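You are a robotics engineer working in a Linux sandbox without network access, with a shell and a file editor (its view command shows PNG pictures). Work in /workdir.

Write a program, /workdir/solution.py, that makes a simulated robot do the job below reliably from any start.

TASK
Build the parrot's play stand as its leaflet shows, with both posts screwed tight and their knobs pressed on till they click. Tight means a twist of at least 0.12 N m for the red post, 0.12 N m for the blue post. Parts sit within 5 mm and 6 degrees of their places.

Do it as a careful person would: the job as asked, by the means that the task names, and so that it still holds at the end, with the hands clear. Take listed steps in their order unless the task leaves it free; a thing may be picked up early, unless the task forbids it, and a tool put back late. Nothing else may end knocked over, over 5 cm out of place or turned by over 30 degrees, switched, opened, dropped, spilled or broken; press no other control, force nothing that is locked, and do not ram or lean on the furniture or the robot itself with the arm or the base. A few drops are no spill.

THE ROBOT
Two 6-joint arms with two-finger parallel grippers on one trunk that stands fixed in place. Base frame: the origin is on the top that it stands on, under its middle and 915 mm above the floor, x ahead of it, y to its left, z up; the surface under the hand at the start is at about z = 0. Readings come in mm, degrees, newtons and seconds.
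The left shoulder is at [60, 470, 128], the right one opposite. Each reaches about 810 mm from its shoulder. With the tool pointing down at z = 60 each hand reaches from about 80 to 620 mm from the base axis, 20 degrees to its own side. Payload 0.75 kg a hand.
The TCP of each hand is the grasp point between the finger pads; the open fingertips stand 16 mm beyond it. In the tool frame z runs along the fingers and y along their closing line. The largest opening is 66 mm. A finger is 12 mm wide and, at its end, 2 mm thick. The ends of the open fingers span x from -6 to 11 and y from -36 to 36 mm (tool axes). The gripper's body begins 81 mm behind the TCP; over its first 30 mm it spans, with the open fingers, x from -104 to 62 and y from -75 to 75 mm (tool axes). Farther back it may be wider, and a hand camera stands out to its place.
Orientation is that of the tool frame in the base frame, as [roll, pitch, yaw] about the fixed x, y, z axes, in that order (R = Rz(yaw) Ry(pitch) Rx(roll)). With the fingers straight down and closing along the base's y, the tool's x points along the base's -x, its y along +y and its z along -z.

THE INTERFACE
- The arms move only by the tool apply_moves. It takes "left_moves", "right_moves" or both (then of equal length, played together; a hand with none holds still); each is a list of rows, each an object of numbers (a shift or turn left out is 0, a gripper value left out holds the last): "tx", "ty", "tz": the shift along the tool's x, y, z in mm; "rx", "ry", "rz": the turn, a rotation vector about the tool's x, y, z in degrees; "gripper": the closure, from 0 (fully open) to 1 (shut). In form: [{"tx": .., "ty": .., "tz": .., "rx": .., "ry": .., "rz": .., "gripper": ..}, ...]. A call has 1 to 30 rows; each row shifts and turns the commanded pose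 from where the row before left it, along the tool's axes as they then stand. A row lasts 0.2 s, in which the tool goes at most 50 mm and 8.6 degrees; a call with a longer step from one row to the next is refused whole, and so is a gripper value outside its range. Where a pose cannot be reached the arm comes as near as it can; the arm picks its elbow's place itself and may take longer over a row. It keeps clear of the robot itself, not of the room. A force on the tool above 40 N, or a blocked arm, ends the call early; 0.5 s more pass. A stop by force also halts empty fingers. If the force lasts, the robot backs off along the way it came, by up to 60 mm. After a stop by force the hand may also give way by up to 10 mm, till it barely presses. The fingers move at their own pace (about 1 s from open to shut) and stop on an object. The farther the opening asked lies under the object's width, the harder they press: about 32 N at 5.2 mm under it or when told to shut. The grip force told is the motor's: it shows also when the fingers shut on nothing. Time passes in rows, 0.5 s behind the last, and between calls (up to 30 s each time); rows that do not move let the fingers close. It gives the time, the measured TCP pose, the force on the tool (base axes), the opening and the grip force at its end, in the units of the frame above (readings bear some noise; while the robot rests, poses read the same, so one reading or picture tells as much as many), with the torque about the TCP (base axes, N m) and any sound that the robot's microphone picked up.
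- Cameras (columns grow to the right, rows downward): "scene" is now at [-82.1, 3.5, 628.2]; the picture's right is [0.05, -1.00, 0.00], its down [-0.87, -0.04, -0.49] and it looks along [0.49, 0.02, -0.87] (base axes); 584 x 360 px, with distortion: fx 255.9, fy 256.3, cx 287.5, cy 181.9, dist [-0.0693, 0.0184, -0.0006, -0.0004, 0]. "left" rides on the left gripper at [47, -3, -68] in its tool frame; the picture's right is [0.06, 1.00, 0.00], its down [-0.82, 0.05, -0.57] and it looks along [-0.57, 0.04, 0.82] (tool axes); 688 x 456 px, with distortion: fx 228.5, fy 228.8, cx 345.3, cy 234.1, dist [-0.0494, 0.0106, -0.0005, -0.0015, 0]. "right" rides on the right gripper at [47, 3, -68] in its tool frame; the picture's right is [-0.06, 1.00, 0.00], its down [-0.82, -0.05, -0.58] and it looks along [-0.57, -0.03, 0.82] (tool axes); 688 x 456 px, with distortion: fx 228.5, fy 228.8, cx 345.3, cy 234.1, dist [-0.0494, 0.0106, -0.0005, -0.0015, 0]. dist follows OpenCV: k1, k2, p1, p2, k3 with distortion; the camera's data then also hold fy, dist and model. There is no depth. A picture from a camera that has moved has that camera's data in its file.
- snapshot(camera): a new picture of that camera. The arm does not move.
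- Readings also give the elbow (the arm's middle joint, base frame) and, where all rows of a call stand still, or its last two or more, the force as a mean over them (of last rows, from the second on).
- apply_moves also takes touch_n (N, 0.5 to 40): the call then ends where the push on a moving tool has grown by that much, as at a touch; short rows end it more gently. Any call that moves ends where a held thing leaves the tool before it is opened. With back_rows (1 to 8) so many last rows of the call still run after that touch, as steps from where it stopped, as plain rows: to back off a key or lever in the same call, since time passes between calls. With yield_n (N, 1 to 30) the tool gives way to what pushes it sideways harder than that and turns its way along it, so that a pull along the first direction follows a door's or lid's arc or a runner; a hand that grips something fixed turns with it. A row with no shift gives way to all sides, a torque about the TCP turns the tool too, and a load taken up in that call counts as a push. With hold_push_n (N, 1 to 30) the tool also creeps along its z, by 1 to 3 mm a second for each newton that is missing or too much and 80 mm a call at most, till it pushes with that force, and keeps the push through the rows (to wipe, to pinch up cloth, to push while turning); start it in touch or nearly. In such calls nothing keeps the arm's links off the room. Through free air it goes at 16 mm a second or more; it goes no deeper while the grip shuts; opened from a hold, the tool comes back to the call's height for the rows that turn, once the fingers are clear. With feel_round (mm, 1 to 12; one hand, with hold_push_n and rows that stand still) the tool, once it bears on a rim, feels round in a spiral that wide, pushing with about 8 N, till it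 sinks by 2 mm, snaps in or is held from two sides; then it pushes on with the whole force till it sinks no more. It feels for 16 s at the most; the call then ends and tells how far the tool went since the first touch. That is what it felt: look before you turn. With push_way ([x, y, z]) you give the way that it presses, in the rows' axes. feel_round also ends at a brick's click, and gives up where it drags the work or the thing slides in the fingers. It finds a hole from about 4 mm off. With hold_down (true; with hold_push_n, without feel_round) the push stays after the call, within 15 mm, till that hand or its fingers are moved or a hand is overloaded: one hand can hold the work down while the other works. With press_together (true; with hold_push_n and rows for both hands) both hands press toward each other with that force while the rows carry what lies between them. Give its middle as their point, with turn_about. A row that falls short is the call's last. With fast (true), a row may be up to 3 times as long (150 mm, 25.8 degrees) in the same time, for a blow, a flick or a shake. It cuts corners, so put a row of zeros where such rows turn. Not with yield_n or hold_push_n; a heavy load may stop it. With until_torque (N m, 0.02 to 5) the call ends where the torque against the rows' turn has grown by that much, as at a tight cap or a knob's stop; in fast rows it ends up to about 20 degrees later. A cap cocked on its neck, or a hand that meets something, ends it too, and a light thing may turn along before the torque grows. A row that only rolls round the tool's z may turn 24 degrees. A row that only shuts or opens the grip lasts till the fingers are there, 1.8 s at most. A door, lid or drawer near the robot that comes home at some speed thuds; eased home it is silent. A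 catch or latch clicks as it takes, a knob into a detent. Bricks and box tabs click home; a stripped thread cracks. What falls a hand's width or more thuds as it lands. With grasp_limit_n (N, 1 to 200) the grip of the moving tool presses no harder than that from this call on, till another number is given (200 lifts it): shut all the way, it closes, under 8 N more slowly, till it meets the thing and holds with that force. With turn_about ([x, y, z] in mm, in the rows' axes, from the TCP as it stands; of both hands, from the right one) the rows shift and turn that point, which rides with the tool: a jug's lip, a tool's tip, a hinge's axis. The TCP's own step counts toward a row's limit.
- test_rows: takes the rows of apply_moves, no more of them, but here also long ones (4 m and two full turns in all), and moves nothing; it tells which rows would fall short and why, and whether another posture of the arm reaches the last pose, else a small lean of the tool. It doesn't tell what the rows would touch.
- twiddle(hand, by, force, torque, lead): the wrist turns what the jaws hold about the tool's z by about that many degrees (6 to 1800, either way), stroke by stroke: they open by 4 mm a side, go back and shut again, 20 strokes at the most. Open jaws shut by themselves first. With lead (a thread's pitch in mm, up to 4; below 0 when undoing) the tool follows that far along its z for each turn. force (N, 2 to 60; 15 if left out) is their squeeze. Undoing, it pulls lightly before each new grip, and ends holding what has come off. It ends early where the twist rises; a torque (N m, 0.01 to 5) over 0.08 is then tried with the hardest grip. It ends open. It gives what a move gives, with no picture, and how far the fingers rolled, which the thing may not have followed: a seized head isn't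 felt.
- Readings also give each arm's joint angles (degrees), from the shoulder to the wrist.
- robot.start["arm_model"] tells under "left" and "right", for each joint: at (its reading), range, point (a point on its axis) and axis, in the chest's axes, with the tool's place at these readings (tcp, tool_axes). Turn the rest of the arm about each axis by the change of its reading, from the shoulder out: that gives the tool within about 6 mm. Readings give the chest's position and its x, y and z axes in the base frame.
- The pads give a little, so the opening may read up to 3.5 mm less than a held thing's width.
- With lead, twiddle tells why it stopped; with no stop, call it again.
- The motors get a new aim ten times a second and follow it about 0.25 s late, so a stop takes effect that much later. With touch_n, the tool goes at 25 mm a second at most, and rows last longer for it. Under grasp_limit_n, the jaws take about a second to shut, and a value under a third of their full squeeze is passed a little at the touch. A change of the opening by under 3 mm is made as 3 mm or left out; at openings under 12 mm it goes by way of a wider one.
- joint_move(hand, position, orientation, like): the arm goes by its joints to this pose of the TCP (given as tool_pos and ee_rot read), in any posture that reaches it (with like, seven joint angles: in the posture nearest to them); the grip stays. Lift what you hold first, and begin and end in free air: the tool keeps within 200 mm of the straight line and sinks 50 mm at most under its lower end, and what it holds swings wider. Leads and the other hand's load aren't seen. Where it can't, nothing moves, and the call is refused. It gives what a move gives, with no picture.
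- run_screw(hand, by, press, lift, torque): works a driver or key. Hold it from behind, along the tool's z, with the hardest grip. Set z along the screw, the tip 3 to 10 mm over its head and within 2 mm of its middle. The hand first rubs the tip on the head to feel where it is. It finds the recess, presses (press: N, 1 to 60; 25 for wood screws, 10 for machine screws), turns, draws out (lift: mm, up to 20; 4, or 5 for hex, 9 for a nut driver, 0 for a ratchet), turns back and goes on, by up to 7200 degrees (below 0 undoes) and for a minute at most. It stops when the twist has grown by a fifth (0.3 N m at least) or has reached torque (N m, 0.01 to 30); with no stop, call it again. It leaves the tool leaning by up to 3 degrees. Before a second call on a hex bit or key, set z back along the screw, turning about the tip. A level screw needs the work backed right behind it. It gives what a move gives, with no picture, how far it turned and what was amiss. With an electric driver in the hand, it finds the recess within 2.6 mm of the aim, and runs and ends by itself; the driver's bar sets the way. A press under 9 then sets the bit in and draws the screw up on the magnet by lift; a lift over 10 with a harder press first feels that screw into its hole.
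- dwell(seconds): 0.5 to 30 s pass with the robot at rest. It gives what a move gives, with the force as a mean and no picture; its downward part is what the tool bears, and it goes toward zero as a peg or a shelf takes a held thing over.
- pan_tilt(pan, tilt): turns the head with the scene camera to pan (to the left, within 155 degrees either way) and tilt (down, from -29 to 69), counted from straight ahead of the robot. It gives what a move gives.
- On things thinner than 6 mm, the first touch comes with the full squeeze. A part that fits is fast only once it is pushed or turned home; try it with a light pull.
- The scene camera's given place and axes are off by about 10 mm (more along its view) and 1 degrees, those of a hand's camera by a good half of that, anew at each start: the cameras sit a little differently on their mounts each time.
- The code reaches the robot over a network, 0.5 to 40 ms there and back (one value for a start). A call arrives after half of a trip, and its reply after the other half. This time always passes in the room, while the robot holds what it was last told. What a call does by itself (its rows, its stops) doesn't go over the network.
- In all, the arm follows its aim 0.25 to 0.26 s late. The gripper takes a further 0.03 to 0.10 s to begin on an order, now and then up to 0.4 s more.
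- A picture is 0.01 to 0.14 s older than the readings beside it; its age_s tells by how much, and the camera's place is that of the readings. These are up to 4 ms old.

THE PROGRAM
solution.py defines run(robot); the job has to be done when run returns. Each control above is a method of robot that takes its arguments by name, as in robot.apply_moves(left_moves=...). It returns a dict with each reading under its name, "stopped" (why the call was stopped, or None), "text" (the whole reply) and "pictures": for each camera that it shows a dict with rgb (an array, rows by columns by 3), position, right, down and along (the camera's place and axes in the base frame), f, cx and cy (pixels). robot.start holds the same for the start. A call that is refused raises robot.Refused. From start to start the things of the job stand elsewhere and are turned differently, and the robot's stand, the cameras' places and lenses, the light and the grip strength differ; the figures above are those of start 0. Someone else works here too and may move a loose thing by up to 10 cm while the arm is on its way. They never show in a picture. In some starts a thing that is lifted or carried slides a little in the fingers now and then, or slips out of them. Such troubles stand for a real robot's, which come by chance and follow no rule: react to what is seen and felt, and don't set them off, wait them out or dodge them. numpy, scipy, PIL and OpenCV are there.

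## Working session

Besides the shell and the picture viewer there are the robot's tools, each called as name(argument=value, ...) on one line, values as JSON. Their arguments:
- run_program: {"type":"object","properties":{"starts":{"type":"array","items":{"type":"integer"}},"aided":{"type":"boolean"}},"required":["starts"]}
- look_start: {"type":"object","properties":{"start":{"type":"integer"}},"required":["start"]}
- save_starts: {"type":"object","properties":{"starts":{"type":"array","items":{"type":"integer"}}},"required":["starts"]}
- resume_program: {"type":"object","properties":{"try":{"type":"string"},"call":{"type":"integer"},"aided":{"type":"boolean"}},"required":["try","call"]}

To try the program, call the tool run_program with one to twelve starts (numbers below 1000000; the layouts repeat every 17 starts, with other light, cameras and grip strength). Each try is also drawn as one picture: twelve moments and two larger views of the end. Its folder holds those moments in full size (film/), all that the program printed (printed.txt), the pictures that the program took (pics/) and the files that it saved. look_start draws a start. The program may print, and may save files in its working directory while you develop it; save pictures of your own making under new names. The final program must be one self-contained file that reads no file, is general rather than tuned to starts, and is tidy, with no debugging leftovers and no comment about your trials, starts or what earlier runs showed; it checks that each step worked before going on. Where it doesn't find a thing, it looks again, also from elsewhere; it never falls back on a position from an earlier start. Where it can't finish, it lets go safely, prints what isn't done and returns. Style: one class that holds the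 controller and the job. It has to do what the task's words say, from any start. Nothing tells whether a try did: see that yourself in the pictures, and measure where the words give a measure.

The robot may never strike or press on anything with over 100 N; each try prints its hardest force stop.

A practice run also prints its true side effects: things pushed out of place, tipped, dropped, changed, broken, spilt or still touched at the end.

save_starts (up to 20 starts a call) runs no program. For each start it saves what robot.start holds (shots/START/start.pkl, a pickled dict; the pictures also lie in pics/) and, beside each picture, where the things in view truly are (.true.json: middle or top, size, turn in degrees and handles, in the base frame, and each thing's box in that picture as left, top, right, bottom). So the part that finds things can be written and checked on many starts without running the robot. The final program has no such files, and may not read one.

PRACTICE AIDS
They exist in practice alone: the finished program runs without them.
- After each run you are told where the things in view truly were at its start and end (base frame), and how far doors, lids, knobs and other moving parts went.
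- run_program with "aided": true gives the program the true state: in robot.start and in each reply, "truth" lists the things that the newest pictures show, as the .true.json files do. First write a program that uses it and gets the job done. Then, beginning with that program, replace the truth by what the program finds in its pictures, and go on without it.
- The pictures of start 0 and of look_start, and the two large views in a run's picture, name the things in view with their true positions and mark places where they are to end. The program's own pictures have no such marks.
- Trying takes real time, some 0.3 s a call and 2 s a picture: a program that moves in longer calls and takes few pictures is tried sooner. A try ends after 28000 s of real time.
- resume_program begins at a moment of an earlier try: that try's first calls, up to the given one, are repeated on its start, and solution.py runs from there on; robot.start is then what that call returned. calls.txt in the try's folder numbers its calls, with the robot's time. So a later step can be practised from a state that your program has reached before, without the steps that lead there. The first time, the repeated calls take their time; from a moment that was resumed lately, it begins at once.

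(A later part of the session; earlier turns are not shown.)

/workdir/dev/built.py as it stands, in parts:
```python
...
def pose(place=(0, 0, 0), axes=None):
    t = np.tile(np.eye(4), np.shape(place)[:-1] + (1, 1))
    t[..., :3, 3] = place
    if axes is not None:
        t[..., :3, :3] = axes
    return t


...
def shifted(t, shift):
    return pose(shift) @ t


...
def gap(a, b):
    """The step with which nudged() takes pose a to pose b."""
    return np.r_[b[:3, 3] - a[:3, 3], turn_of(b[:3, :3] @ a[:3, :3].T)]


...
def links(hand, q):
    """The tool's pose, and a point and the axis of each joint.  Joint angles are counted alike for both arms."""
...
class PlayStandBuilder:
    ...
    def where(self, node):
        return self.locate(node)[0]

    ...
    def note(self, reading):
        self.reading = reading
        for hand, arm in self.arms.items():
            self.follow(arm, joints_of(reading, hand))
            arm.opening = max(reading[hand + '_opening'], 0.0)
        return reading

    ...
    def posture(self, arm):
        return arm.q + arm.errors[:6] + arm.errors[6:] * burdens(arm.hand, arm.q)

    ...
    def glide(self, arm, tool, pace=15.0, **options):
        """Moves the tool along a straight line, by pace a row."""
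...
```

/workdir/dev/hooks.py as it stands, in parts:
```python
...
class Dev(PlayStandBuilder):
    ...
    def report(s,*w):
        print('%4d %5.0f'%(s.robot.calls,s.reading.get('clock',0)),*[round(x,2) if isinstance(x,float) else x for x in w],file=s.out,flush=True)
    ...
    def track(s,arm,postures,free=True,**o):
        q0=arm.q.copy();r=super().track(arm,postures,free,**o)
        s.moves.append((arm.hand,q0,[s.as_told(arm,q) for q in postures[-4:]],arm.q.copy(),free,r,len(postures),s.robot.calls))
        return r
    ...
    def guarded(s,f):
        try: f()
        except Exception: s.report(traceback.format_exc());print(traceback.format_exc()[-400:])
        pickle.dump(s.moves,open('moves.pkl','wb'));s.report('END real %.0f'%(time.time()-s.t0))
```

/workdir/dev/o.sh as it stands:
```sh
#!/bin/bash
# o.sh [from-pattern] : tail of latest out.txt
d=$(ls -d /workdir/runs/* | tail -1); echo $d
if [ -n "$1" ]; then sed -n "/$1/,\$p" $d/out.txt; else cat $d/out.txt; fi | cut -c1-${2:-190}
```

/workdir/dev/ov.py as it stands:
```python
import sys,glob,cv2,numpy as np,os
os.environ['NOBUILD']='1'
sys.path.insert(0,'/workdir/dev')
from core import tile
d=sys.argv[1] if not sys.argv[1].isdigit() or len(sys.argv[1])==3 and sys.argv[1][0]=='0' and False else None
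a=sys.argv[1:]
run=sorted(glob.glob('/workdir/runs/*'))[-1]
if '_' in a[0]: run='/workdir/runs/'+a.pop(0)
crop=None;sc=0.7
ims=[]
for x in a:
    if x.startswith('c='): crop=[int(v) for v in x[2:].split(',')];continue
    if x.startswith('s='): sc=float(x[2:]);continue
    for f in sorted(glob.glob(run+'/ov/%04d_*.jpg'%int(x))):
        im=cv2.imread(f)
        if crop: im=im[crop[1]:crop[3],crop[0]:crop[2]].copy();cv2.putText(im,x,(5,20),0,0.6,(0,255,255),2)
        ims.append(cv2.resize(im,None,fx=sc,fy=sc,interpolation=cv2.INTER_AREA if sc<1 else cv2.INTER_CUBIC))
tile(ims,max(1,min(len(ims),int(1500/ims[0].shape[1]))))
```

```bash
cd /workdir/dev; cat > st5.py <<'EOF'
from core import *
import glob
log,trail=pickle.load(open(sorted(glob.glob('/workdir/runs/*/steps.pkl'))[-1],'rb'))
D,Q0,Q1,A,P,R=map(np.array,zip(*log))
for k in list(range(0,26))+list(range(30,150,8)):
    T=links('left',Q1[k])[0];Tr=pose(P[k],Rotation.from_euler('xyz',R[k],degrees=True).as_matrix())
    print(k,k%6+1,'%5.2f'%D[k].sum(),Q1[k],'trail',A[k]-Q1[k],'pose-joint',gap(T,Tr))
EOF
python3 st5.py; tail -3 ../runs/026_start1/calls.txt | cut -c1-600
```

```text
0 1  0.37 [-59.6   9.3 120.5   4.5 -20.9  -4.3] trail [ 0.33 -1.03 -0.35 -0.11 -0.17  0.  ] pose-joint [-0.48  0.6   0.43 -0.06 -0.03 -0.01]
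1 2  0.20 [-59.6   9.5 120.5   4.5 -20.8  -4.3] trail [-0.   -0.34 -0.36 -0.01 -0.47  0.  ] pose-joint [-0.19  0.57 -0.1  -0.08  0.01 -0.01]
2 3 -0.58 [-59.6   9.5 119.6   5.  -20.2  -4.8] trail [-0.   -1.04 -0.55 -0.51 -0.97  0.5 ] pose-joint [-0.19  0.86  0.01  0.03  0.    0.01]
3 4 -0.33 [-59.6   9.5 119.6   5.  -20.2  -5.2] trail [-0.   -1.04 -0.36 -0.49 -0.37  0.4 ] pose-joint [-0.19  0.76  0.11 -0.05  0.09  0.06]
4 5 -0.52 [-59.6   9.5 119.6   4.5 -20.6  -4.9] trail [-0.   -1.04 -0.36  0.49 -0.63 -0.3 ] pose-joint [-0.06  0.62  0.35 -0.09 -0.03 -0.03]
5 6  0.32 [-59.6   9.5 119.6   5.6 -20.7  -5. ] trail [-0.   -1.04 -0.36 -1.11 -0.27  0.68] pose-joint [-0.09  0.54  0.31  0.01  0.02  0.02]
6 1 -0.39 [-60.1   9.5 119.5   5.  -20.7  -4.6] trail [-0.15 -1.04 -0.26  0.59 -0.37 -0.4 ] pose-joint [-0.53  0.57 -0.68 -0.03  0.12 -0.  ]
7 2  0.14 [-60.1   9.8 119.6   5.7 -20.7  -5. ] trail [-0.   -0.5  -0.46 -0.71 -0.37  0.4 ] pose-joint [-0.22  0.42  0.7  -0.13  0.06 -0.01]
8 3  0.38 [-60.1   9.8 119.9   5.7 -20.5  -5. ] trail [-0.   -1.03  0.24 -0.01 -0.57  0.  ] pose-joint [-0.8   0.63  0.06  0.    0.03 -0.04]
9 4 -0.28 [-60.1   9.8 120.    6.  -20.5  -5.1] trail [-0.   -1.04 -0.45 -0.75 -0.37  0.1 ] pose-joint [-0.45  0.4   0.72 -0.11  0.01 -0.  ]
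10 5  0.50 [-60.1   9.8 120.    6.2 -19.8  -5.4] trail [-0.   -1.04 -0.35 -0.21 -0.43  0.3 ] pose-joint [-0.34  0.38  0.63 -0.08 -0.05 -0.03]
11 6  0.27 [-60.1   9.8 120.    6.2 -19.8  -5.4] trail [-0.   -1.04 -0.35 -0.01 -0.37  0.53] pose-joint [-0.34  0.48  0.63 -0.08 -0.05 -0.03]
12 1  0.34 [-59.8   9.8 120.    6.6 -19.8  -5.5] trail [ 0.31 -1.04 -0.35 -0.41 -0.37  0.1 ] pose-joint [-0.23  0.73  0.77 -0.14  0.05 -0.02]
13 2 -0.32 [-59.8   9.4 120.    6.2 -19.6  -5.4] trail [ 0.   -1.64 -0.35  0.39 -0.57 -0.1 ] pose-joint [-0.4   0.23  0.3   0.01 -0.01 -0.05]
14 3  0.23 [-59.8   9.4 120.3   6.3 -19.6  -5.5] trail [ 0.   -1.03  0.08 -0.11 -0.37  0.1 ] pose-joint [-0.41  0.61  0.   -0.01  0.03 -0.01]
15 4 -0.25 [-59.8   9.4 120.3   7.1 -19.4  -6.4] trail [ 0.   -1.03 -0.35 -1.22 -0.57  0.9 ] pose-joint [-0.22  0.67  0.14 -0.07  0.06  0.02]
16 5 -0.48 [-59.8   9.4 120.3   7.  -20.1  -6.4] trail [ 0.   -1.03 -0.35  0.09 -0.3   0.  ] pose-joint [-0.5   0.57  0.24 -0.06  0.04  0.04]
17 6  0.26 [-59.8   9.4 120.3   8.3 -20.1  -6.7] trail [ 0.   -1.03 -0.35 -1.31 -0.37  0.82] pose-joint [-0.3   0.83  0.1  -0.01  0.08  0.05]
18 1 -0.36 [-60.2   9.4 120.3   8.  -20.1  -6.5] trail [-0.22 -1.03 -0.35  0.29 -0.37 -0.2 ] pose-joint [-0.5   0.46  0.16 -0.1   0.06  0.04]
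19 2  0.59 [-60.2  10.3 120.3   7.7 -20.4  -6.2] trail [-0.   -0.65 -0.36  0.29 -0.07 -0.3 ] pose-joint [-0.47  0.5   0.43 -0.07  0.03 -0.03]
20 3  0.47 [-60.2  10.3 120.9   7.3 -20.3  -5.8] trail [-0.   -1.03  0.03  0.39 -0.47 -0.4 ] pose-joint [-0.5   0.24  0.64 -0.15  0.01 -0.06]
21 4 -0.38 [-60.2  10.3 120.9   6.8 -20.3  -5.8] trail [-0.   -1.03 -0.35 -0.05 -0.37  0.  ] pose-joint [-0.44  0.59  0.19 -0.04  0.04 -0.03]
22 5  0.26 [-60.2  10.3 120.9   6.2 -20.1  -5.3] trail [-0.   -1.03 -0.35  0.59 -0.17 -0.5 ] pose-joint [-0.53  0.43  0.37 -0.12  0.03  0.04]
23 6  0.59 [-60.2  10.3 120.9   7.1 -20.1  -5.3] trail [-0.   -1.03 -0.35 -0.91 -0.37  0.84] pose-joint [-0.46  0.49  0.37 -0.04  0.02 -0.  ]
24 1 -0.37 [-60.6  10.3 120.9   6.8 -20.1  -5.2] trail [-0.24 -1.03 -0.35  0.29 -0.37 -0.1 ] pose-joint [-0.57  0.2   0.33 -0.12 -0.01 -0.04]
25 2 -0.18 [-60.6  10.2 120.9   6.5 -20.1  -4.8] trail [-0.   -1.8  -0.35  0.29 -0.37 -0.4 ] pose-joint [-0.58  0.32 -0.11 -0.06  0.11 -0.  ]
30 1  0.15 [-60.4  10.2 120.3   8.3 -20.3  -5.9] trail [ 0.21 -1.04 -0.35 -0.21 -0.37  0.4 ] pose-joint [-0.16  0.63  0.21 -0.09  0.    0.02]
38 3  0.37 [-60.    9.5 120.2  11.  -20.2  -7. ] trail [ 0.   -1.03  0.23  0.78 -0.47 -0.7 ] pose-joint [-0.2   0.68 -0.01 -0.01  0.06 -0.03]
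46 5 -0.22 [-60.8  10.3 120.5  10.  -20.8  -6. ] trail [-0.   -1.04 -0.35 -0.42 -0.53  0.1 ] pose-joint [-0.14  0.55  0.21 -0.06  0.03  0.04]
54 1 -0.47 [-60.5   9.8 119.9  12.1 -21.2  -6.5] trail [-0.43 -1.04 -0.35 -0.82 -0.47  0.5 ] pose-joint [-0.41  0.25  0.22 -0.07  0.05 -0.04]
62 3  0.33 [-60.5   9.2 120.2  10.6 -20.5  -4.8] trail [-0.   -1.02  0.39  0.18 -0.27 -0.2 ] pose-joint [-0.63  0.63  0.18 -0.07  0.07 -0.02]
70 5 -0.49 [-59.8   8.8 120.3   9.4 -19.8  -4.3] trail [ 0.   -1.02 -0.36  0.38 -0.4  -0.4 ] pose-joint [-0.52  0.44 -0.08 -0.01  0.02  0.06]
78 1  0.21 [-60.1   9.5 120.2   9.8 -20.   -4.9] trail [ 0.38 -1.03 -0.35  0.18 -0.37  0.  ] pose-joint [-0.19  0.9   0.04  0.04 -0.02  0.09]
86 3 -0.54 [-60.5   9.1 120.   11.7 -19.8  -5.4] trail [-0.   -1.03 -1.01 -0.12 -0.37  0.  ] pose-joint [-0.54  0.37  0.66 -0.07  0.04  0.02]
94 5  0.16 [-60.2   9.6 120.3  10.3 -20.6  -3.9] trail [-0.   -1.03 -0.35  0.08 -0.26 -0.1 ] pose-joint [-0.67  0.69  0.32 -0.05 -0.02 -0.  ]
102 1  0.47 [-59.    9.5 119.9  13.  -21.4  -5.5] trail [ 0.24 -0.93 -0.36 -0.42 -0.27  0.1 ] pose-joint [-0.66  0.36 -0.01 -0.01  0.1   0.  ]
110 3  0.59 [-59.5   9.4 120.9  10.5 -20.8  -4.1] trail [-0.   -1.02  0.05  0.38 -0.27 -0.3 ] pose-joint [-0.38  0.51  0.23 -0.04 -0.   -0.09]
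118 5 -0.23 [-58.7   9.1 120.8  13.3 -20.   -6.5] trail [ 0.   -1.02 -0.35  0.08 -0.84 -0.1 ] pose-joint [-0.44  0.57  0.68 -0.08  0.04  0.  ]
126 1 -0.32 [-59.6   9.8 121.2  14.2 -20.   -5.6] trail [-0.18 -1.02 -0.25  0.47 -0.36 -0.3 ] pose-joint [-0.25  0.68  0.16 -0.04  0.02 -0.01]
134 3  0.31 [-59.3   9.5 120.6  13.9 -20.   -4.7] trail [-0.   -1.02  0.37  0.47 -0.77 -0.6 ] pose-joint [-0.15  0.65  0.32 -0.07  0.06  0.05]
142 5 -0.49 [-59.5  10.  121.   13.8 -20.1  -5. ] trail [-0.   -1.03 -0.35 -0.33 -0.49  0.2 ] pose-joint [-0.58  0.57  0.34  0.01  0.01  0.01]
181 204.1 s apply_moves
182 205.0 s apply_moves
183 206.1 s apply_moves
```

```bash
cd /workdir; cat > solution.py <<'EOF'
import sys; sys.path.insert(0,'/workdir/dev')
from hooks import *
def run(robot):
    B=Dev(robot,'/workdir/runs/025_start1/cp/32.pkl')
    def job():
        a=B.arms['left'];B.verbose=False
        B.glide(a,shifted(B.where(a.tool),45*Z),4)
        B.track(a,[B.posture(a)]*2,free=False)
        def series(tag,f,n=10):
            Q=[]
            for k in range(n):
                B.note(f(k));Q.append(a.q.copy())
            B.report(tag,'\n',(np.array(Q)-Q[0]).T.round(1))
        M=lambda rows,**o: B.robot.apply_moves(left_moves=rows,**o)
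        series('zero row',lambda k: M([dict(tx=0)]))
        series('tiny row',lambda k: M([dict(tx=0.001*(-1)**k)]))
        series('0.05 row',lambda k: M([dict(tx=0.05*(-1)**k)]))
        series('0.5 there and back',lambda k: M([dict(tx=0.5),dict(tx=-0.5)]))
        series('0.5 there and back + zeros',lambda k: M([dict(tx=0.5),dict(tx=-0.5),dict(tx=0),dict(tx=0)]))
        series('roll',lambda k: M([dict(rz=3),dict(rz=-3)]))
        series('touch_n',lambda k: M([dict(tx=0.5),dict(tx=-0.5)],touch_n=40))
        series('yield_n',lambda k: M([dict(tx=0.5),dict(tx=-0.5)],yield_n=30))
        series('fast',lambda k: M([dict(tx=0.5),dict(tx=-0.5)],fast=True))
        series('turn_about',lambda k: M([dict(tx=0.5),dict(tx=-0.5)],turn_about=[0,0,-200]))
    B.guarded(job)
EOF
```

```text
(no output)
```

resume_program(try="025_start1", call=32)

```text
start 1: the program ran to its end; ended at 159 s after 102 calls; force stops 0; side effects: gym base is still touched; gym red post is still touched; picture: runs/027_start1/film.png
truly, at the start (base frame, mm): play stand base middle [267.0, -90.0, 18.0], turned -90.0 degrees; ladder side middle [362.0, -366.0, 72.0], turned 8.0 degrees; ladder side middle [421.0, -357.0, 72.0], turned 8.0 degrees; ladder rung middle [255.0, -327.0, 12.0], turned -82.0 degrees; ladder rung middle [264.0, -387.0, 12.0], turned -82.0 degrees; ladder rung middle [273.0, -446.0, 12.0], turned -82.0 degrees; ladder rung middle [281.0, -505.0, 12.0], turned -82.0 degrees; treat cup middle [181.0, 324.0, 22.0], turned -91.0 degrees; treat cup middle [179.0, 234.0, 22.0], turned -91.0 degrees; yellow chew ring middle [419.0, -479.0, 13.0], turned -82.0 degrees; green chew ring middle [262.0, 197.0, 13.0], turned -91.0 degrees; perch middle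 [265.0, 135.0, 14.0], turned -1.0 degrees; red post middle [354.0, 320.0, 111.0], turned -91.0 degrees; red knob middle [267.0, 332.0, 18.0], turned -91.0 degrees; blue post middle [353.0, 245.0, 111.0], turned -91.0 degrees; blue knob middle [265.0, 270.0, 18.0], turned -91.0 degrees
truly, at the end (base frame, mm): play stand base middle [267.0, -90.0, 18.0], turned -90.0 degrees; ladder side middle [362.0, -366.0, 72.0], turned 8.0 degrees; ladder side middle [421.0, -357.0, 72.0], turned 8.0 degrees; ladder rung middle [255.0, -327.0, 12.0], turned -82.0 degrees; ladder rung middle [264.0, -387.0, 12.0], turned -82.0 degrees; ladder rung middle [273.0, -446.0, 12.0], turned -82.0 degrees; ladder rung middle [281.0, -505.0, 12.0], turned -82.0 degrees; treat cup middle [181.0, 324.0, 22.0], turned -91.0 degrees; treat cup middle [179.0, 234.0, 22.0], turned -91.0 degrees; yellow chew ring middle [419.0, -479.0, 13.0], turned -82.0 degrees; green chew ring middle [262.0, 197.0, 13.0], turned -91.0 degrees; perch middle [265.0, 135.0, 14.0], turned -1.0 degrees; red post middle [334.0, 19.0, 181.0], turned -32.0 degrees; red knob middle [267.0, 332.0, 18.0], turned -91.0 degrees; blue post middle [353.0, 245.0, 111.0], turned -91.0 degrees; blue knob middle [265.0, 270.0, 18.0], turned -91.0 degrees
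```

```bash
cd /workdir; dev/o.sh "" 200
```

```text
/workdir/runs/027_start1
  44    76 zero row 
 [[ 0.   0.   0.   0.   0.   0.   0.   0.   0.   0. ]
 [ 0.   0.   0.   0.   0.  -0.1 -0.1 -0.1 -0.1 -0.1]
 [ 0.   0.   0.   0.   0.   0.   0.   0.   0.   0. ]
 [ 0.   0.   0.   0.   0.   0.   0.   0.   0.   0. ]
 [ 0.   0.   0.   0.   0.   0.   0.   0.   0.   0. ]
 [ 0.   0.   0.   0.   0.   0.   0.   0.   0.   0. ]]
  54    83 tiny row 
 [[0. 0. 0. 0. 0. 0. 0. 0. 0. 0.]
 [0. 0. 0. 0. 0. 0. 0. 0. 0. 0.]
 [0. 0. 0. 0. 0. 0. 0. 0. 0. 0.]
 [0. 0. 0. 0. 0. 0. 0. 0. 0. 0.]
 [0. 0. 0. 0. 0. 0. 0. 0. 0. 0.]
 [0. 0. 0. 0. 0. 0. 0. 0. 0. 0.]]
  64    90 0.05 row 
 [[ 0.   0.   0.   0.   0.   0.   0.   0.   0.   0. ]
 [ 0.   0.   0.   0.   0.   0.   0.   0.   0.   0. ]
 [ 0.   0.   0.   0.   0.   0.   0.   0.   0.   0. ]
 [ 0.   0.   0.3  0.3  0.3  0.3  0.3  0.2  0.3  0.3]
 [ 0.   0.   0.   0.   0.   0.   0.1  0.1  0.1  0.1]
 [ 0.   0.  -0.2 -0.2 -0.2 -0.2 -0.2 -0.2 -0.3 -0.3]]
  74   100 0.5 there and back 
 [[ 0.   0.   0.   0.   0.   0.   0.   0.   0.   0.1]
 [ 0.   0.   0.   0.   0.   0.   0.   0.   0.   0. ]
 [ 0.   0.   0.   0.   0.   0.   0.   0.   0.   0. ]
 [ 0.   0.1  0.1  0.1  0.1  0.1  0.1 -0.1 -0.1 -0.1]
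 [ 0.   0.   0.   0.   0.   0.   0.   0.   0.   0. ]
 [ 0.   0.  -0.1 -0.1 -0.1 -0.1 -0.1  0.   0.   0. ]]
  84   113 0.5 there and back + zeros 
 [[ 0.   0.   0.   0.   0.   0.   0.   0.   0.   0. ]
 [ 0.   0.   0.   0.   0.   0.   0.   0.   0.   0. ]
 [ 0.   0.   0.   0.   0.   0.   0.   0.   0.  -0.1]
 [ 0.   0.  -0.1 -0.1  0.   0.  -0.2 -0.2 -0.2 -0.2]
 [ 0.   0.   0.   0.   0.   0.  -0.1  0.   0.   0. ]
 [ 0.   0.   0.   0.   0.   0.   0.   0.   0.   0. ]]
  94   122 roll 
 [[ 0.   0.   0.   0.   0.   0.   0.   0.   0.   0. ]
 [ 0.   0.   0.   0.   0.   0.   0.  -0.1 -0.1  0. ]
 [ 0.   0.   0.   0.   0.1  0.1  0.1  0.1  0.1  0.1]
 [ 0.  -0.4 -0.4 -0.4 -1.1 -0.8 -1.5 -0.4 -0.4 -1.5]
 [ 0.  -0.2  0.  -0.2 -0.2  0.  -0.3 -0.2 -0.2  0. ]
 [ 0.   0.5  0.2  0.7  1.1  1.1  1.7  0.5  0.7  1.5]]
 104   131 touch_n 
 [[ 0.   0.   0.  -0.1 -0.1 -0.1 -0.1 -0.1 -0.1 -0.1]
 [ 0.   0.   0.   0.   0.   0.   0.   0.   0.  -0.1]
 [ 0.   0.   0.   0.   0.   0.   0.   0.   0.1  0.1]
 [ 0.  -0.2 -0.2 -0.3 -0.3 -0.1 -0.1 -0.1 -0.1  0.1]
 [ 0.   0.   0.   0.   0.   0.   0.   0.  -0.1  0. ]
 [ 0.   0.2  0.2  0.3  0.3  0.3  0.2  0.2  0.2  0.2]]
 114   141 yield_n 
 [[ 0.   0.   0.   0.   0.   0.   0.   0.   0.   0. ]
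 [ 0.   0.   0.   0.   0.   0.   0.   0.   0.   0. ]
 [ 0.   0.   0.  -0.1 -0.1 -0.1 -0.1 -0.1 -0.1 -0.1]
 [ 0.   0.   0.   0.   0.   0.   0.   0.   0.   0. ]
 [ 0.   0.   0.   0.   0.   0.   0.   0.   0.   0. ]
 [ 0.   0.   0.   0.   0.   0.   0.   0.   0.   0. ]]
 124   150 fast 
 [[ 0.   0.   0.   0.   0.   0.   0.   0.   0.   0. ]
 [ 0.   0.   0.   0.   0.   0.   0.   0.   0.   0. ]
 [ 0.   0.   0.   0.   0.   0.   0.   0.   0.   0. ]
 [ 0.   0.   0.   0.   0.   0.3  0.3  0.3  0.3  0.4]
 [ 0.   0.   0.   0.   0.   0.   0.   0.   0.   0. ]
 [ 0.   0.1  0.1  0.1  0.1  0.   0.   0.   0.  -0.1]]
 134   159 turn_about 
 [[ 0.   0.   0.   0.   0.   0.   0.   0.   0.   0. ]
 [ 0.   0.   0.   0.   0.   0.   0.   0.   0.   0. ]
 [ 0.   0.   0.1  0.1  0.1  0.1  0.1  0.1  0.1  0.1]
 [ 0.   0.   0.  -0.3 -0.2 -0.2 -0.2 -0.3 -0.3 -0.3]
 [ 0.   0.   0.   0.  -0.1 -0.1 -0.1 -0.1 -0.1 -0.1]
 [ 0.   0.   0.   0.1  0.   0.   0.   0.   0.   0. ]]
 134   159 END real 106
```

```bash
cd /workdir; python3 - <<'EOF'
s=open('solution.py').read()
i=s.index("        series('zero row'");j=s.index("    B.guarded")
s=s[:i]+'''        def two(f,g):
            M(f);return M(g)
        series('12x0.3 out, back',lambda k: two([dict(ty=0.3)]*12,[dict(ty=-0.3)]*12))
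        series('1x3.6 out, back',lambda k: two([dict(ty=3.6)],[dict(ty=-3.6)]))
        series('4x0.9 out, back',lambda k: two([dict(ty=.9)]*4,[dict(ty=-.9)]*4))
        series('3.6 out, 3.3 back, 0.3 back',lambda k: two([dict(ty=3.6)],[dict(ty=-3.3),dict(ty=-.3)]))
        series('1 out, back',lambda k: two([dict(ty=1)],[dict(ty=-1)]))
        series('2 out, back',lambda k: two([dict(ty=2)],[dict(ty=-2)]))
        series('20 out, back',lambda k: two([dict(ty=20)],[dict(ty=-20)]))
        series('roll .3',lambda k: two([dict(rz=.3)],[dict(rz=-.3)]))
        series('roll 10x.3',lambda k: two([dict(rz=.3)]*10,[dict(rz=-.3)]*10))
'''+s[j:]
s=s.replace("B.report(tag,'\\n',(np.array(Q)-Q[0]).T.round(1))","B.report(tag,np.std(Q,0),'\\n',(np.array(Q)-Q[0]).T.round(1)[3:5])")
open('solution.py','w').write(s)
EOF
```

```text
(no output)
```

resume_program(try="025_start1", call=32)

```text
start 1: the program ran to its end; ended at 293 s after 182 calls; force stops 0; side effects: gym base is still touched; gym red post is still touched; picture: runs/028_start1/film.png
truly, at the start (base frame, mm): play stand base middle [267.0, -90.0, 18.0], turned -90.0 degrees; ladder side middle [362.0, -366.0, 72.0], turned 8.0 degrees; ladder side middle [421.0, -357.0, 72.0], turned 8.0 degrees; ladder rung middle [255.0, -327.0, 12.0], turned -82.0 degrees; ladder rung middle [264.0, -387.0, 12.0], turned -82.0 degrees; ladder rung middle [273.0, -446.0, 12.0], turned -82.0 degrees; ladder rung middle [281.0, -505.0, 12.0], turned -82.0 degrees; treat cup middle [181.0, 324.0, 22.0], turned -91.0 degrees; treat cup middle [179.0, 234.0, 22.0], turned -91.0 degrees; yellow chew ring middle [419.0, -479.0, 13.0], turned -82.0 degrees; green chew ring middle [262.0, 197.0,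 13.0], turned -91.0 degrees; perch middle [265.0, 135.0, 14.0], turned -1.0 degrees; red post middle [354.0, 320.0, 111.0], turned -91.0 degrees; red knob middle [267.0, 332.0, 18.0], turned -91.0 degrees; blue post middle [353.0, 245.0, 111.0], turned -91.0 degrees; blue knob middle [265.0, 270.0, 18.0], turned -91.0 degrees
truly, at the end (base frame, mm): play stand base middle [267.0, -90.0, 18.0], turned -90.0 degrees; ladder side middle [362.0, -366.0, 72.0], turned 8.0 degrees; ladder side middle [421.0, -357.0, 72.0], turned 8.0 degrees; ladder rung middle [255.0, -327.0, 12.0], turned -82.0 degrees; ladder rung middle [264.0, -387.0, 12.0], turned -82.0 degrees; ladder rung middle [273.0, -446.0, 12.0], turned -82.0 degrees; ladder rung middle [281.0, -505.0, 12.0], turned -82.0 degrees; treat cup middle [181.0, 324.0, 22.0], turned -91.0 degrees; treat cup middle [179.0, 234.0, 22.0], turned -91.0 degrees; yellow chew ring middle [419.0, -479.0, 13.0], turned -82.0 degrees; green chew ring middle [262.0, 197.0, 13.0], turned -91.0 degrees; perch middle [265.0, 135.0, 14.0], turned -1.0 degrees; red post middle [334.0, 20.0, 180.0], turned -33.0 degrees; red knob middle [267.0, 332.0, 18.0], turned -91.0 degrees; blue post middle [353.0, 245.0, 111.0], turned -91.0 degrees; blue knob middle [265.0, 270.0, 18.0], turned -91.0 degrees
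```

```bash
cd /workdir; dev/o.sh "" 200
```

```text
/workdir/runs/028_start1
  54   127 12x0.3 out, back [0.05 0.   0.04 0.22 0.03 0.21] 
 [[ 0.   0.3  0.4  0.3 -0.1  0.   0.5  0.   0.   0.5]
 [ 0.  -0.1 -0.1 -0.1 -0.1 -0.1 -0.1 -0.1 -0.1 -0.1]]
  74   142 1x3.6 out, back [0.05 0.   0.   0.2  0.03 0.18] 
 [[ 0.   0.4 -0.1 -0.2  0.3  0.2  0.   0.1 -0.2 -0.1]
 [ 0.   0.   0.   0.   0.   0.1  0.   0.   0.   0. ]]
  94   168 4x0.9 out, back [0.04 0.   0.   0.15 0.05 0.11] 
 [[ 0.  -0.1  0.  -0.1 -0.1  0.1  0.   0.1  0.4  0.2]
 [ 0.   0.   0.   0.1  0.1  0.1  0.1  0.1  0.1  0.1]]
 114   184 3.6 out, 3.3 back, 0.3 back [0.04 0.05 0.   0.22 0.   0.2 ] 
 [[ 0.   0.  -0.2  0.   0.4  0.4  0.3  0.2  0.   0.5]
 [ 0.   0.   0.   0.   0.   0.   0.   0.   0.   0. ]]
 134   199 1 out, back [0.05 0.   0.   0.1  0.   0.07] 
 [[ 0.  -0.2 -0.2  0.1 -0.1 -0.2 -0.2  0.  -0.1 -0.1]
 [ 0.   0.   0.   0.   0.   0.   0.   0.   0.   0. ]]
 154   213 2 out, back [0.   0.   0.03 0.19 0.03 0.18] 
 [[ 0.   0.   0.1 -0.2 -0.1  0.5  0.2  0.2  0.2  0.3]
 [ 0.   0.   0.  -0.1  0.   0.   0.   0.   0.   0. ]]
 174   227 20 out, back [0.13 0.   0.05 0.44 0.16 0.39] 
 [[ 0.   0.  -0.2 -0.7 -0.8 -0.7 -0.6 -0.8  0.1  0.5]
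 [ 0.  -0.2  0.  -0.4 -0.5 -0.4 -0.3 -0.2 -0.2 -0.2]]
 194   242 roll .3 [0.11 0.   0.   0.49 0.03 0.37] 
 [[ 0.  -1.1 -1.3 -1.6 -1.7 -1.4 -1.7 -1.6 -1.6 -1.6]
 [ 0.  -0.1 -0.1 -0.1 -0.1 -0.1 -0.1 -0.1 -0.1 -0.1]]
 214   293 roll 10x.3 [0.03 0.   0.   0.43 0.17 0.43] 
 [[ 0.  -0.2  0.1  0.2  0.6 -0.1  0.4 -0.3  1.   0.9]
 [ 0.   0.2 -0.1  0.2  0.1  0.4  0.2  0.3  0.1  0.5]]
 214   293 END real 264
```

```bash
cd /workdir
python3 -c "
import cv2,numpy as np
p='runs/025_start1/pics/%03d_right.png'
a,b,c=[cv2.imread(p%k)[::-1,::-1] for k in (36,42,56)]
z=lambda i,x,y: cv2.resize(i[y-30:y+30,x-30:x+30],None,fx=8,fy=8,interpolation=cv2.INTER_CUBIC)
cv2.imwrite('dev/c.png',np.hstack([z(a,340,347),z(b,340,195),z(c,343,200)]))"
```

```text
(no output)
```

View /workdir/dev/c.png

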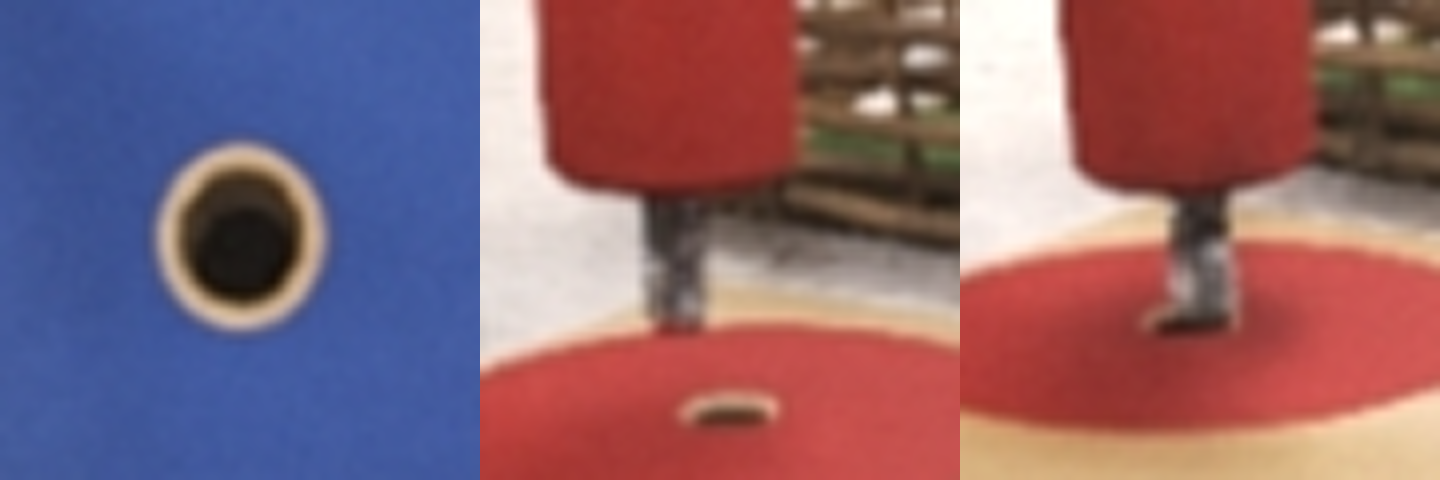

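```bash
cd /workdir; python3 dev/ov.py 025_start1 s=0.72 40 41 43 44
```

```text
(no output)
```

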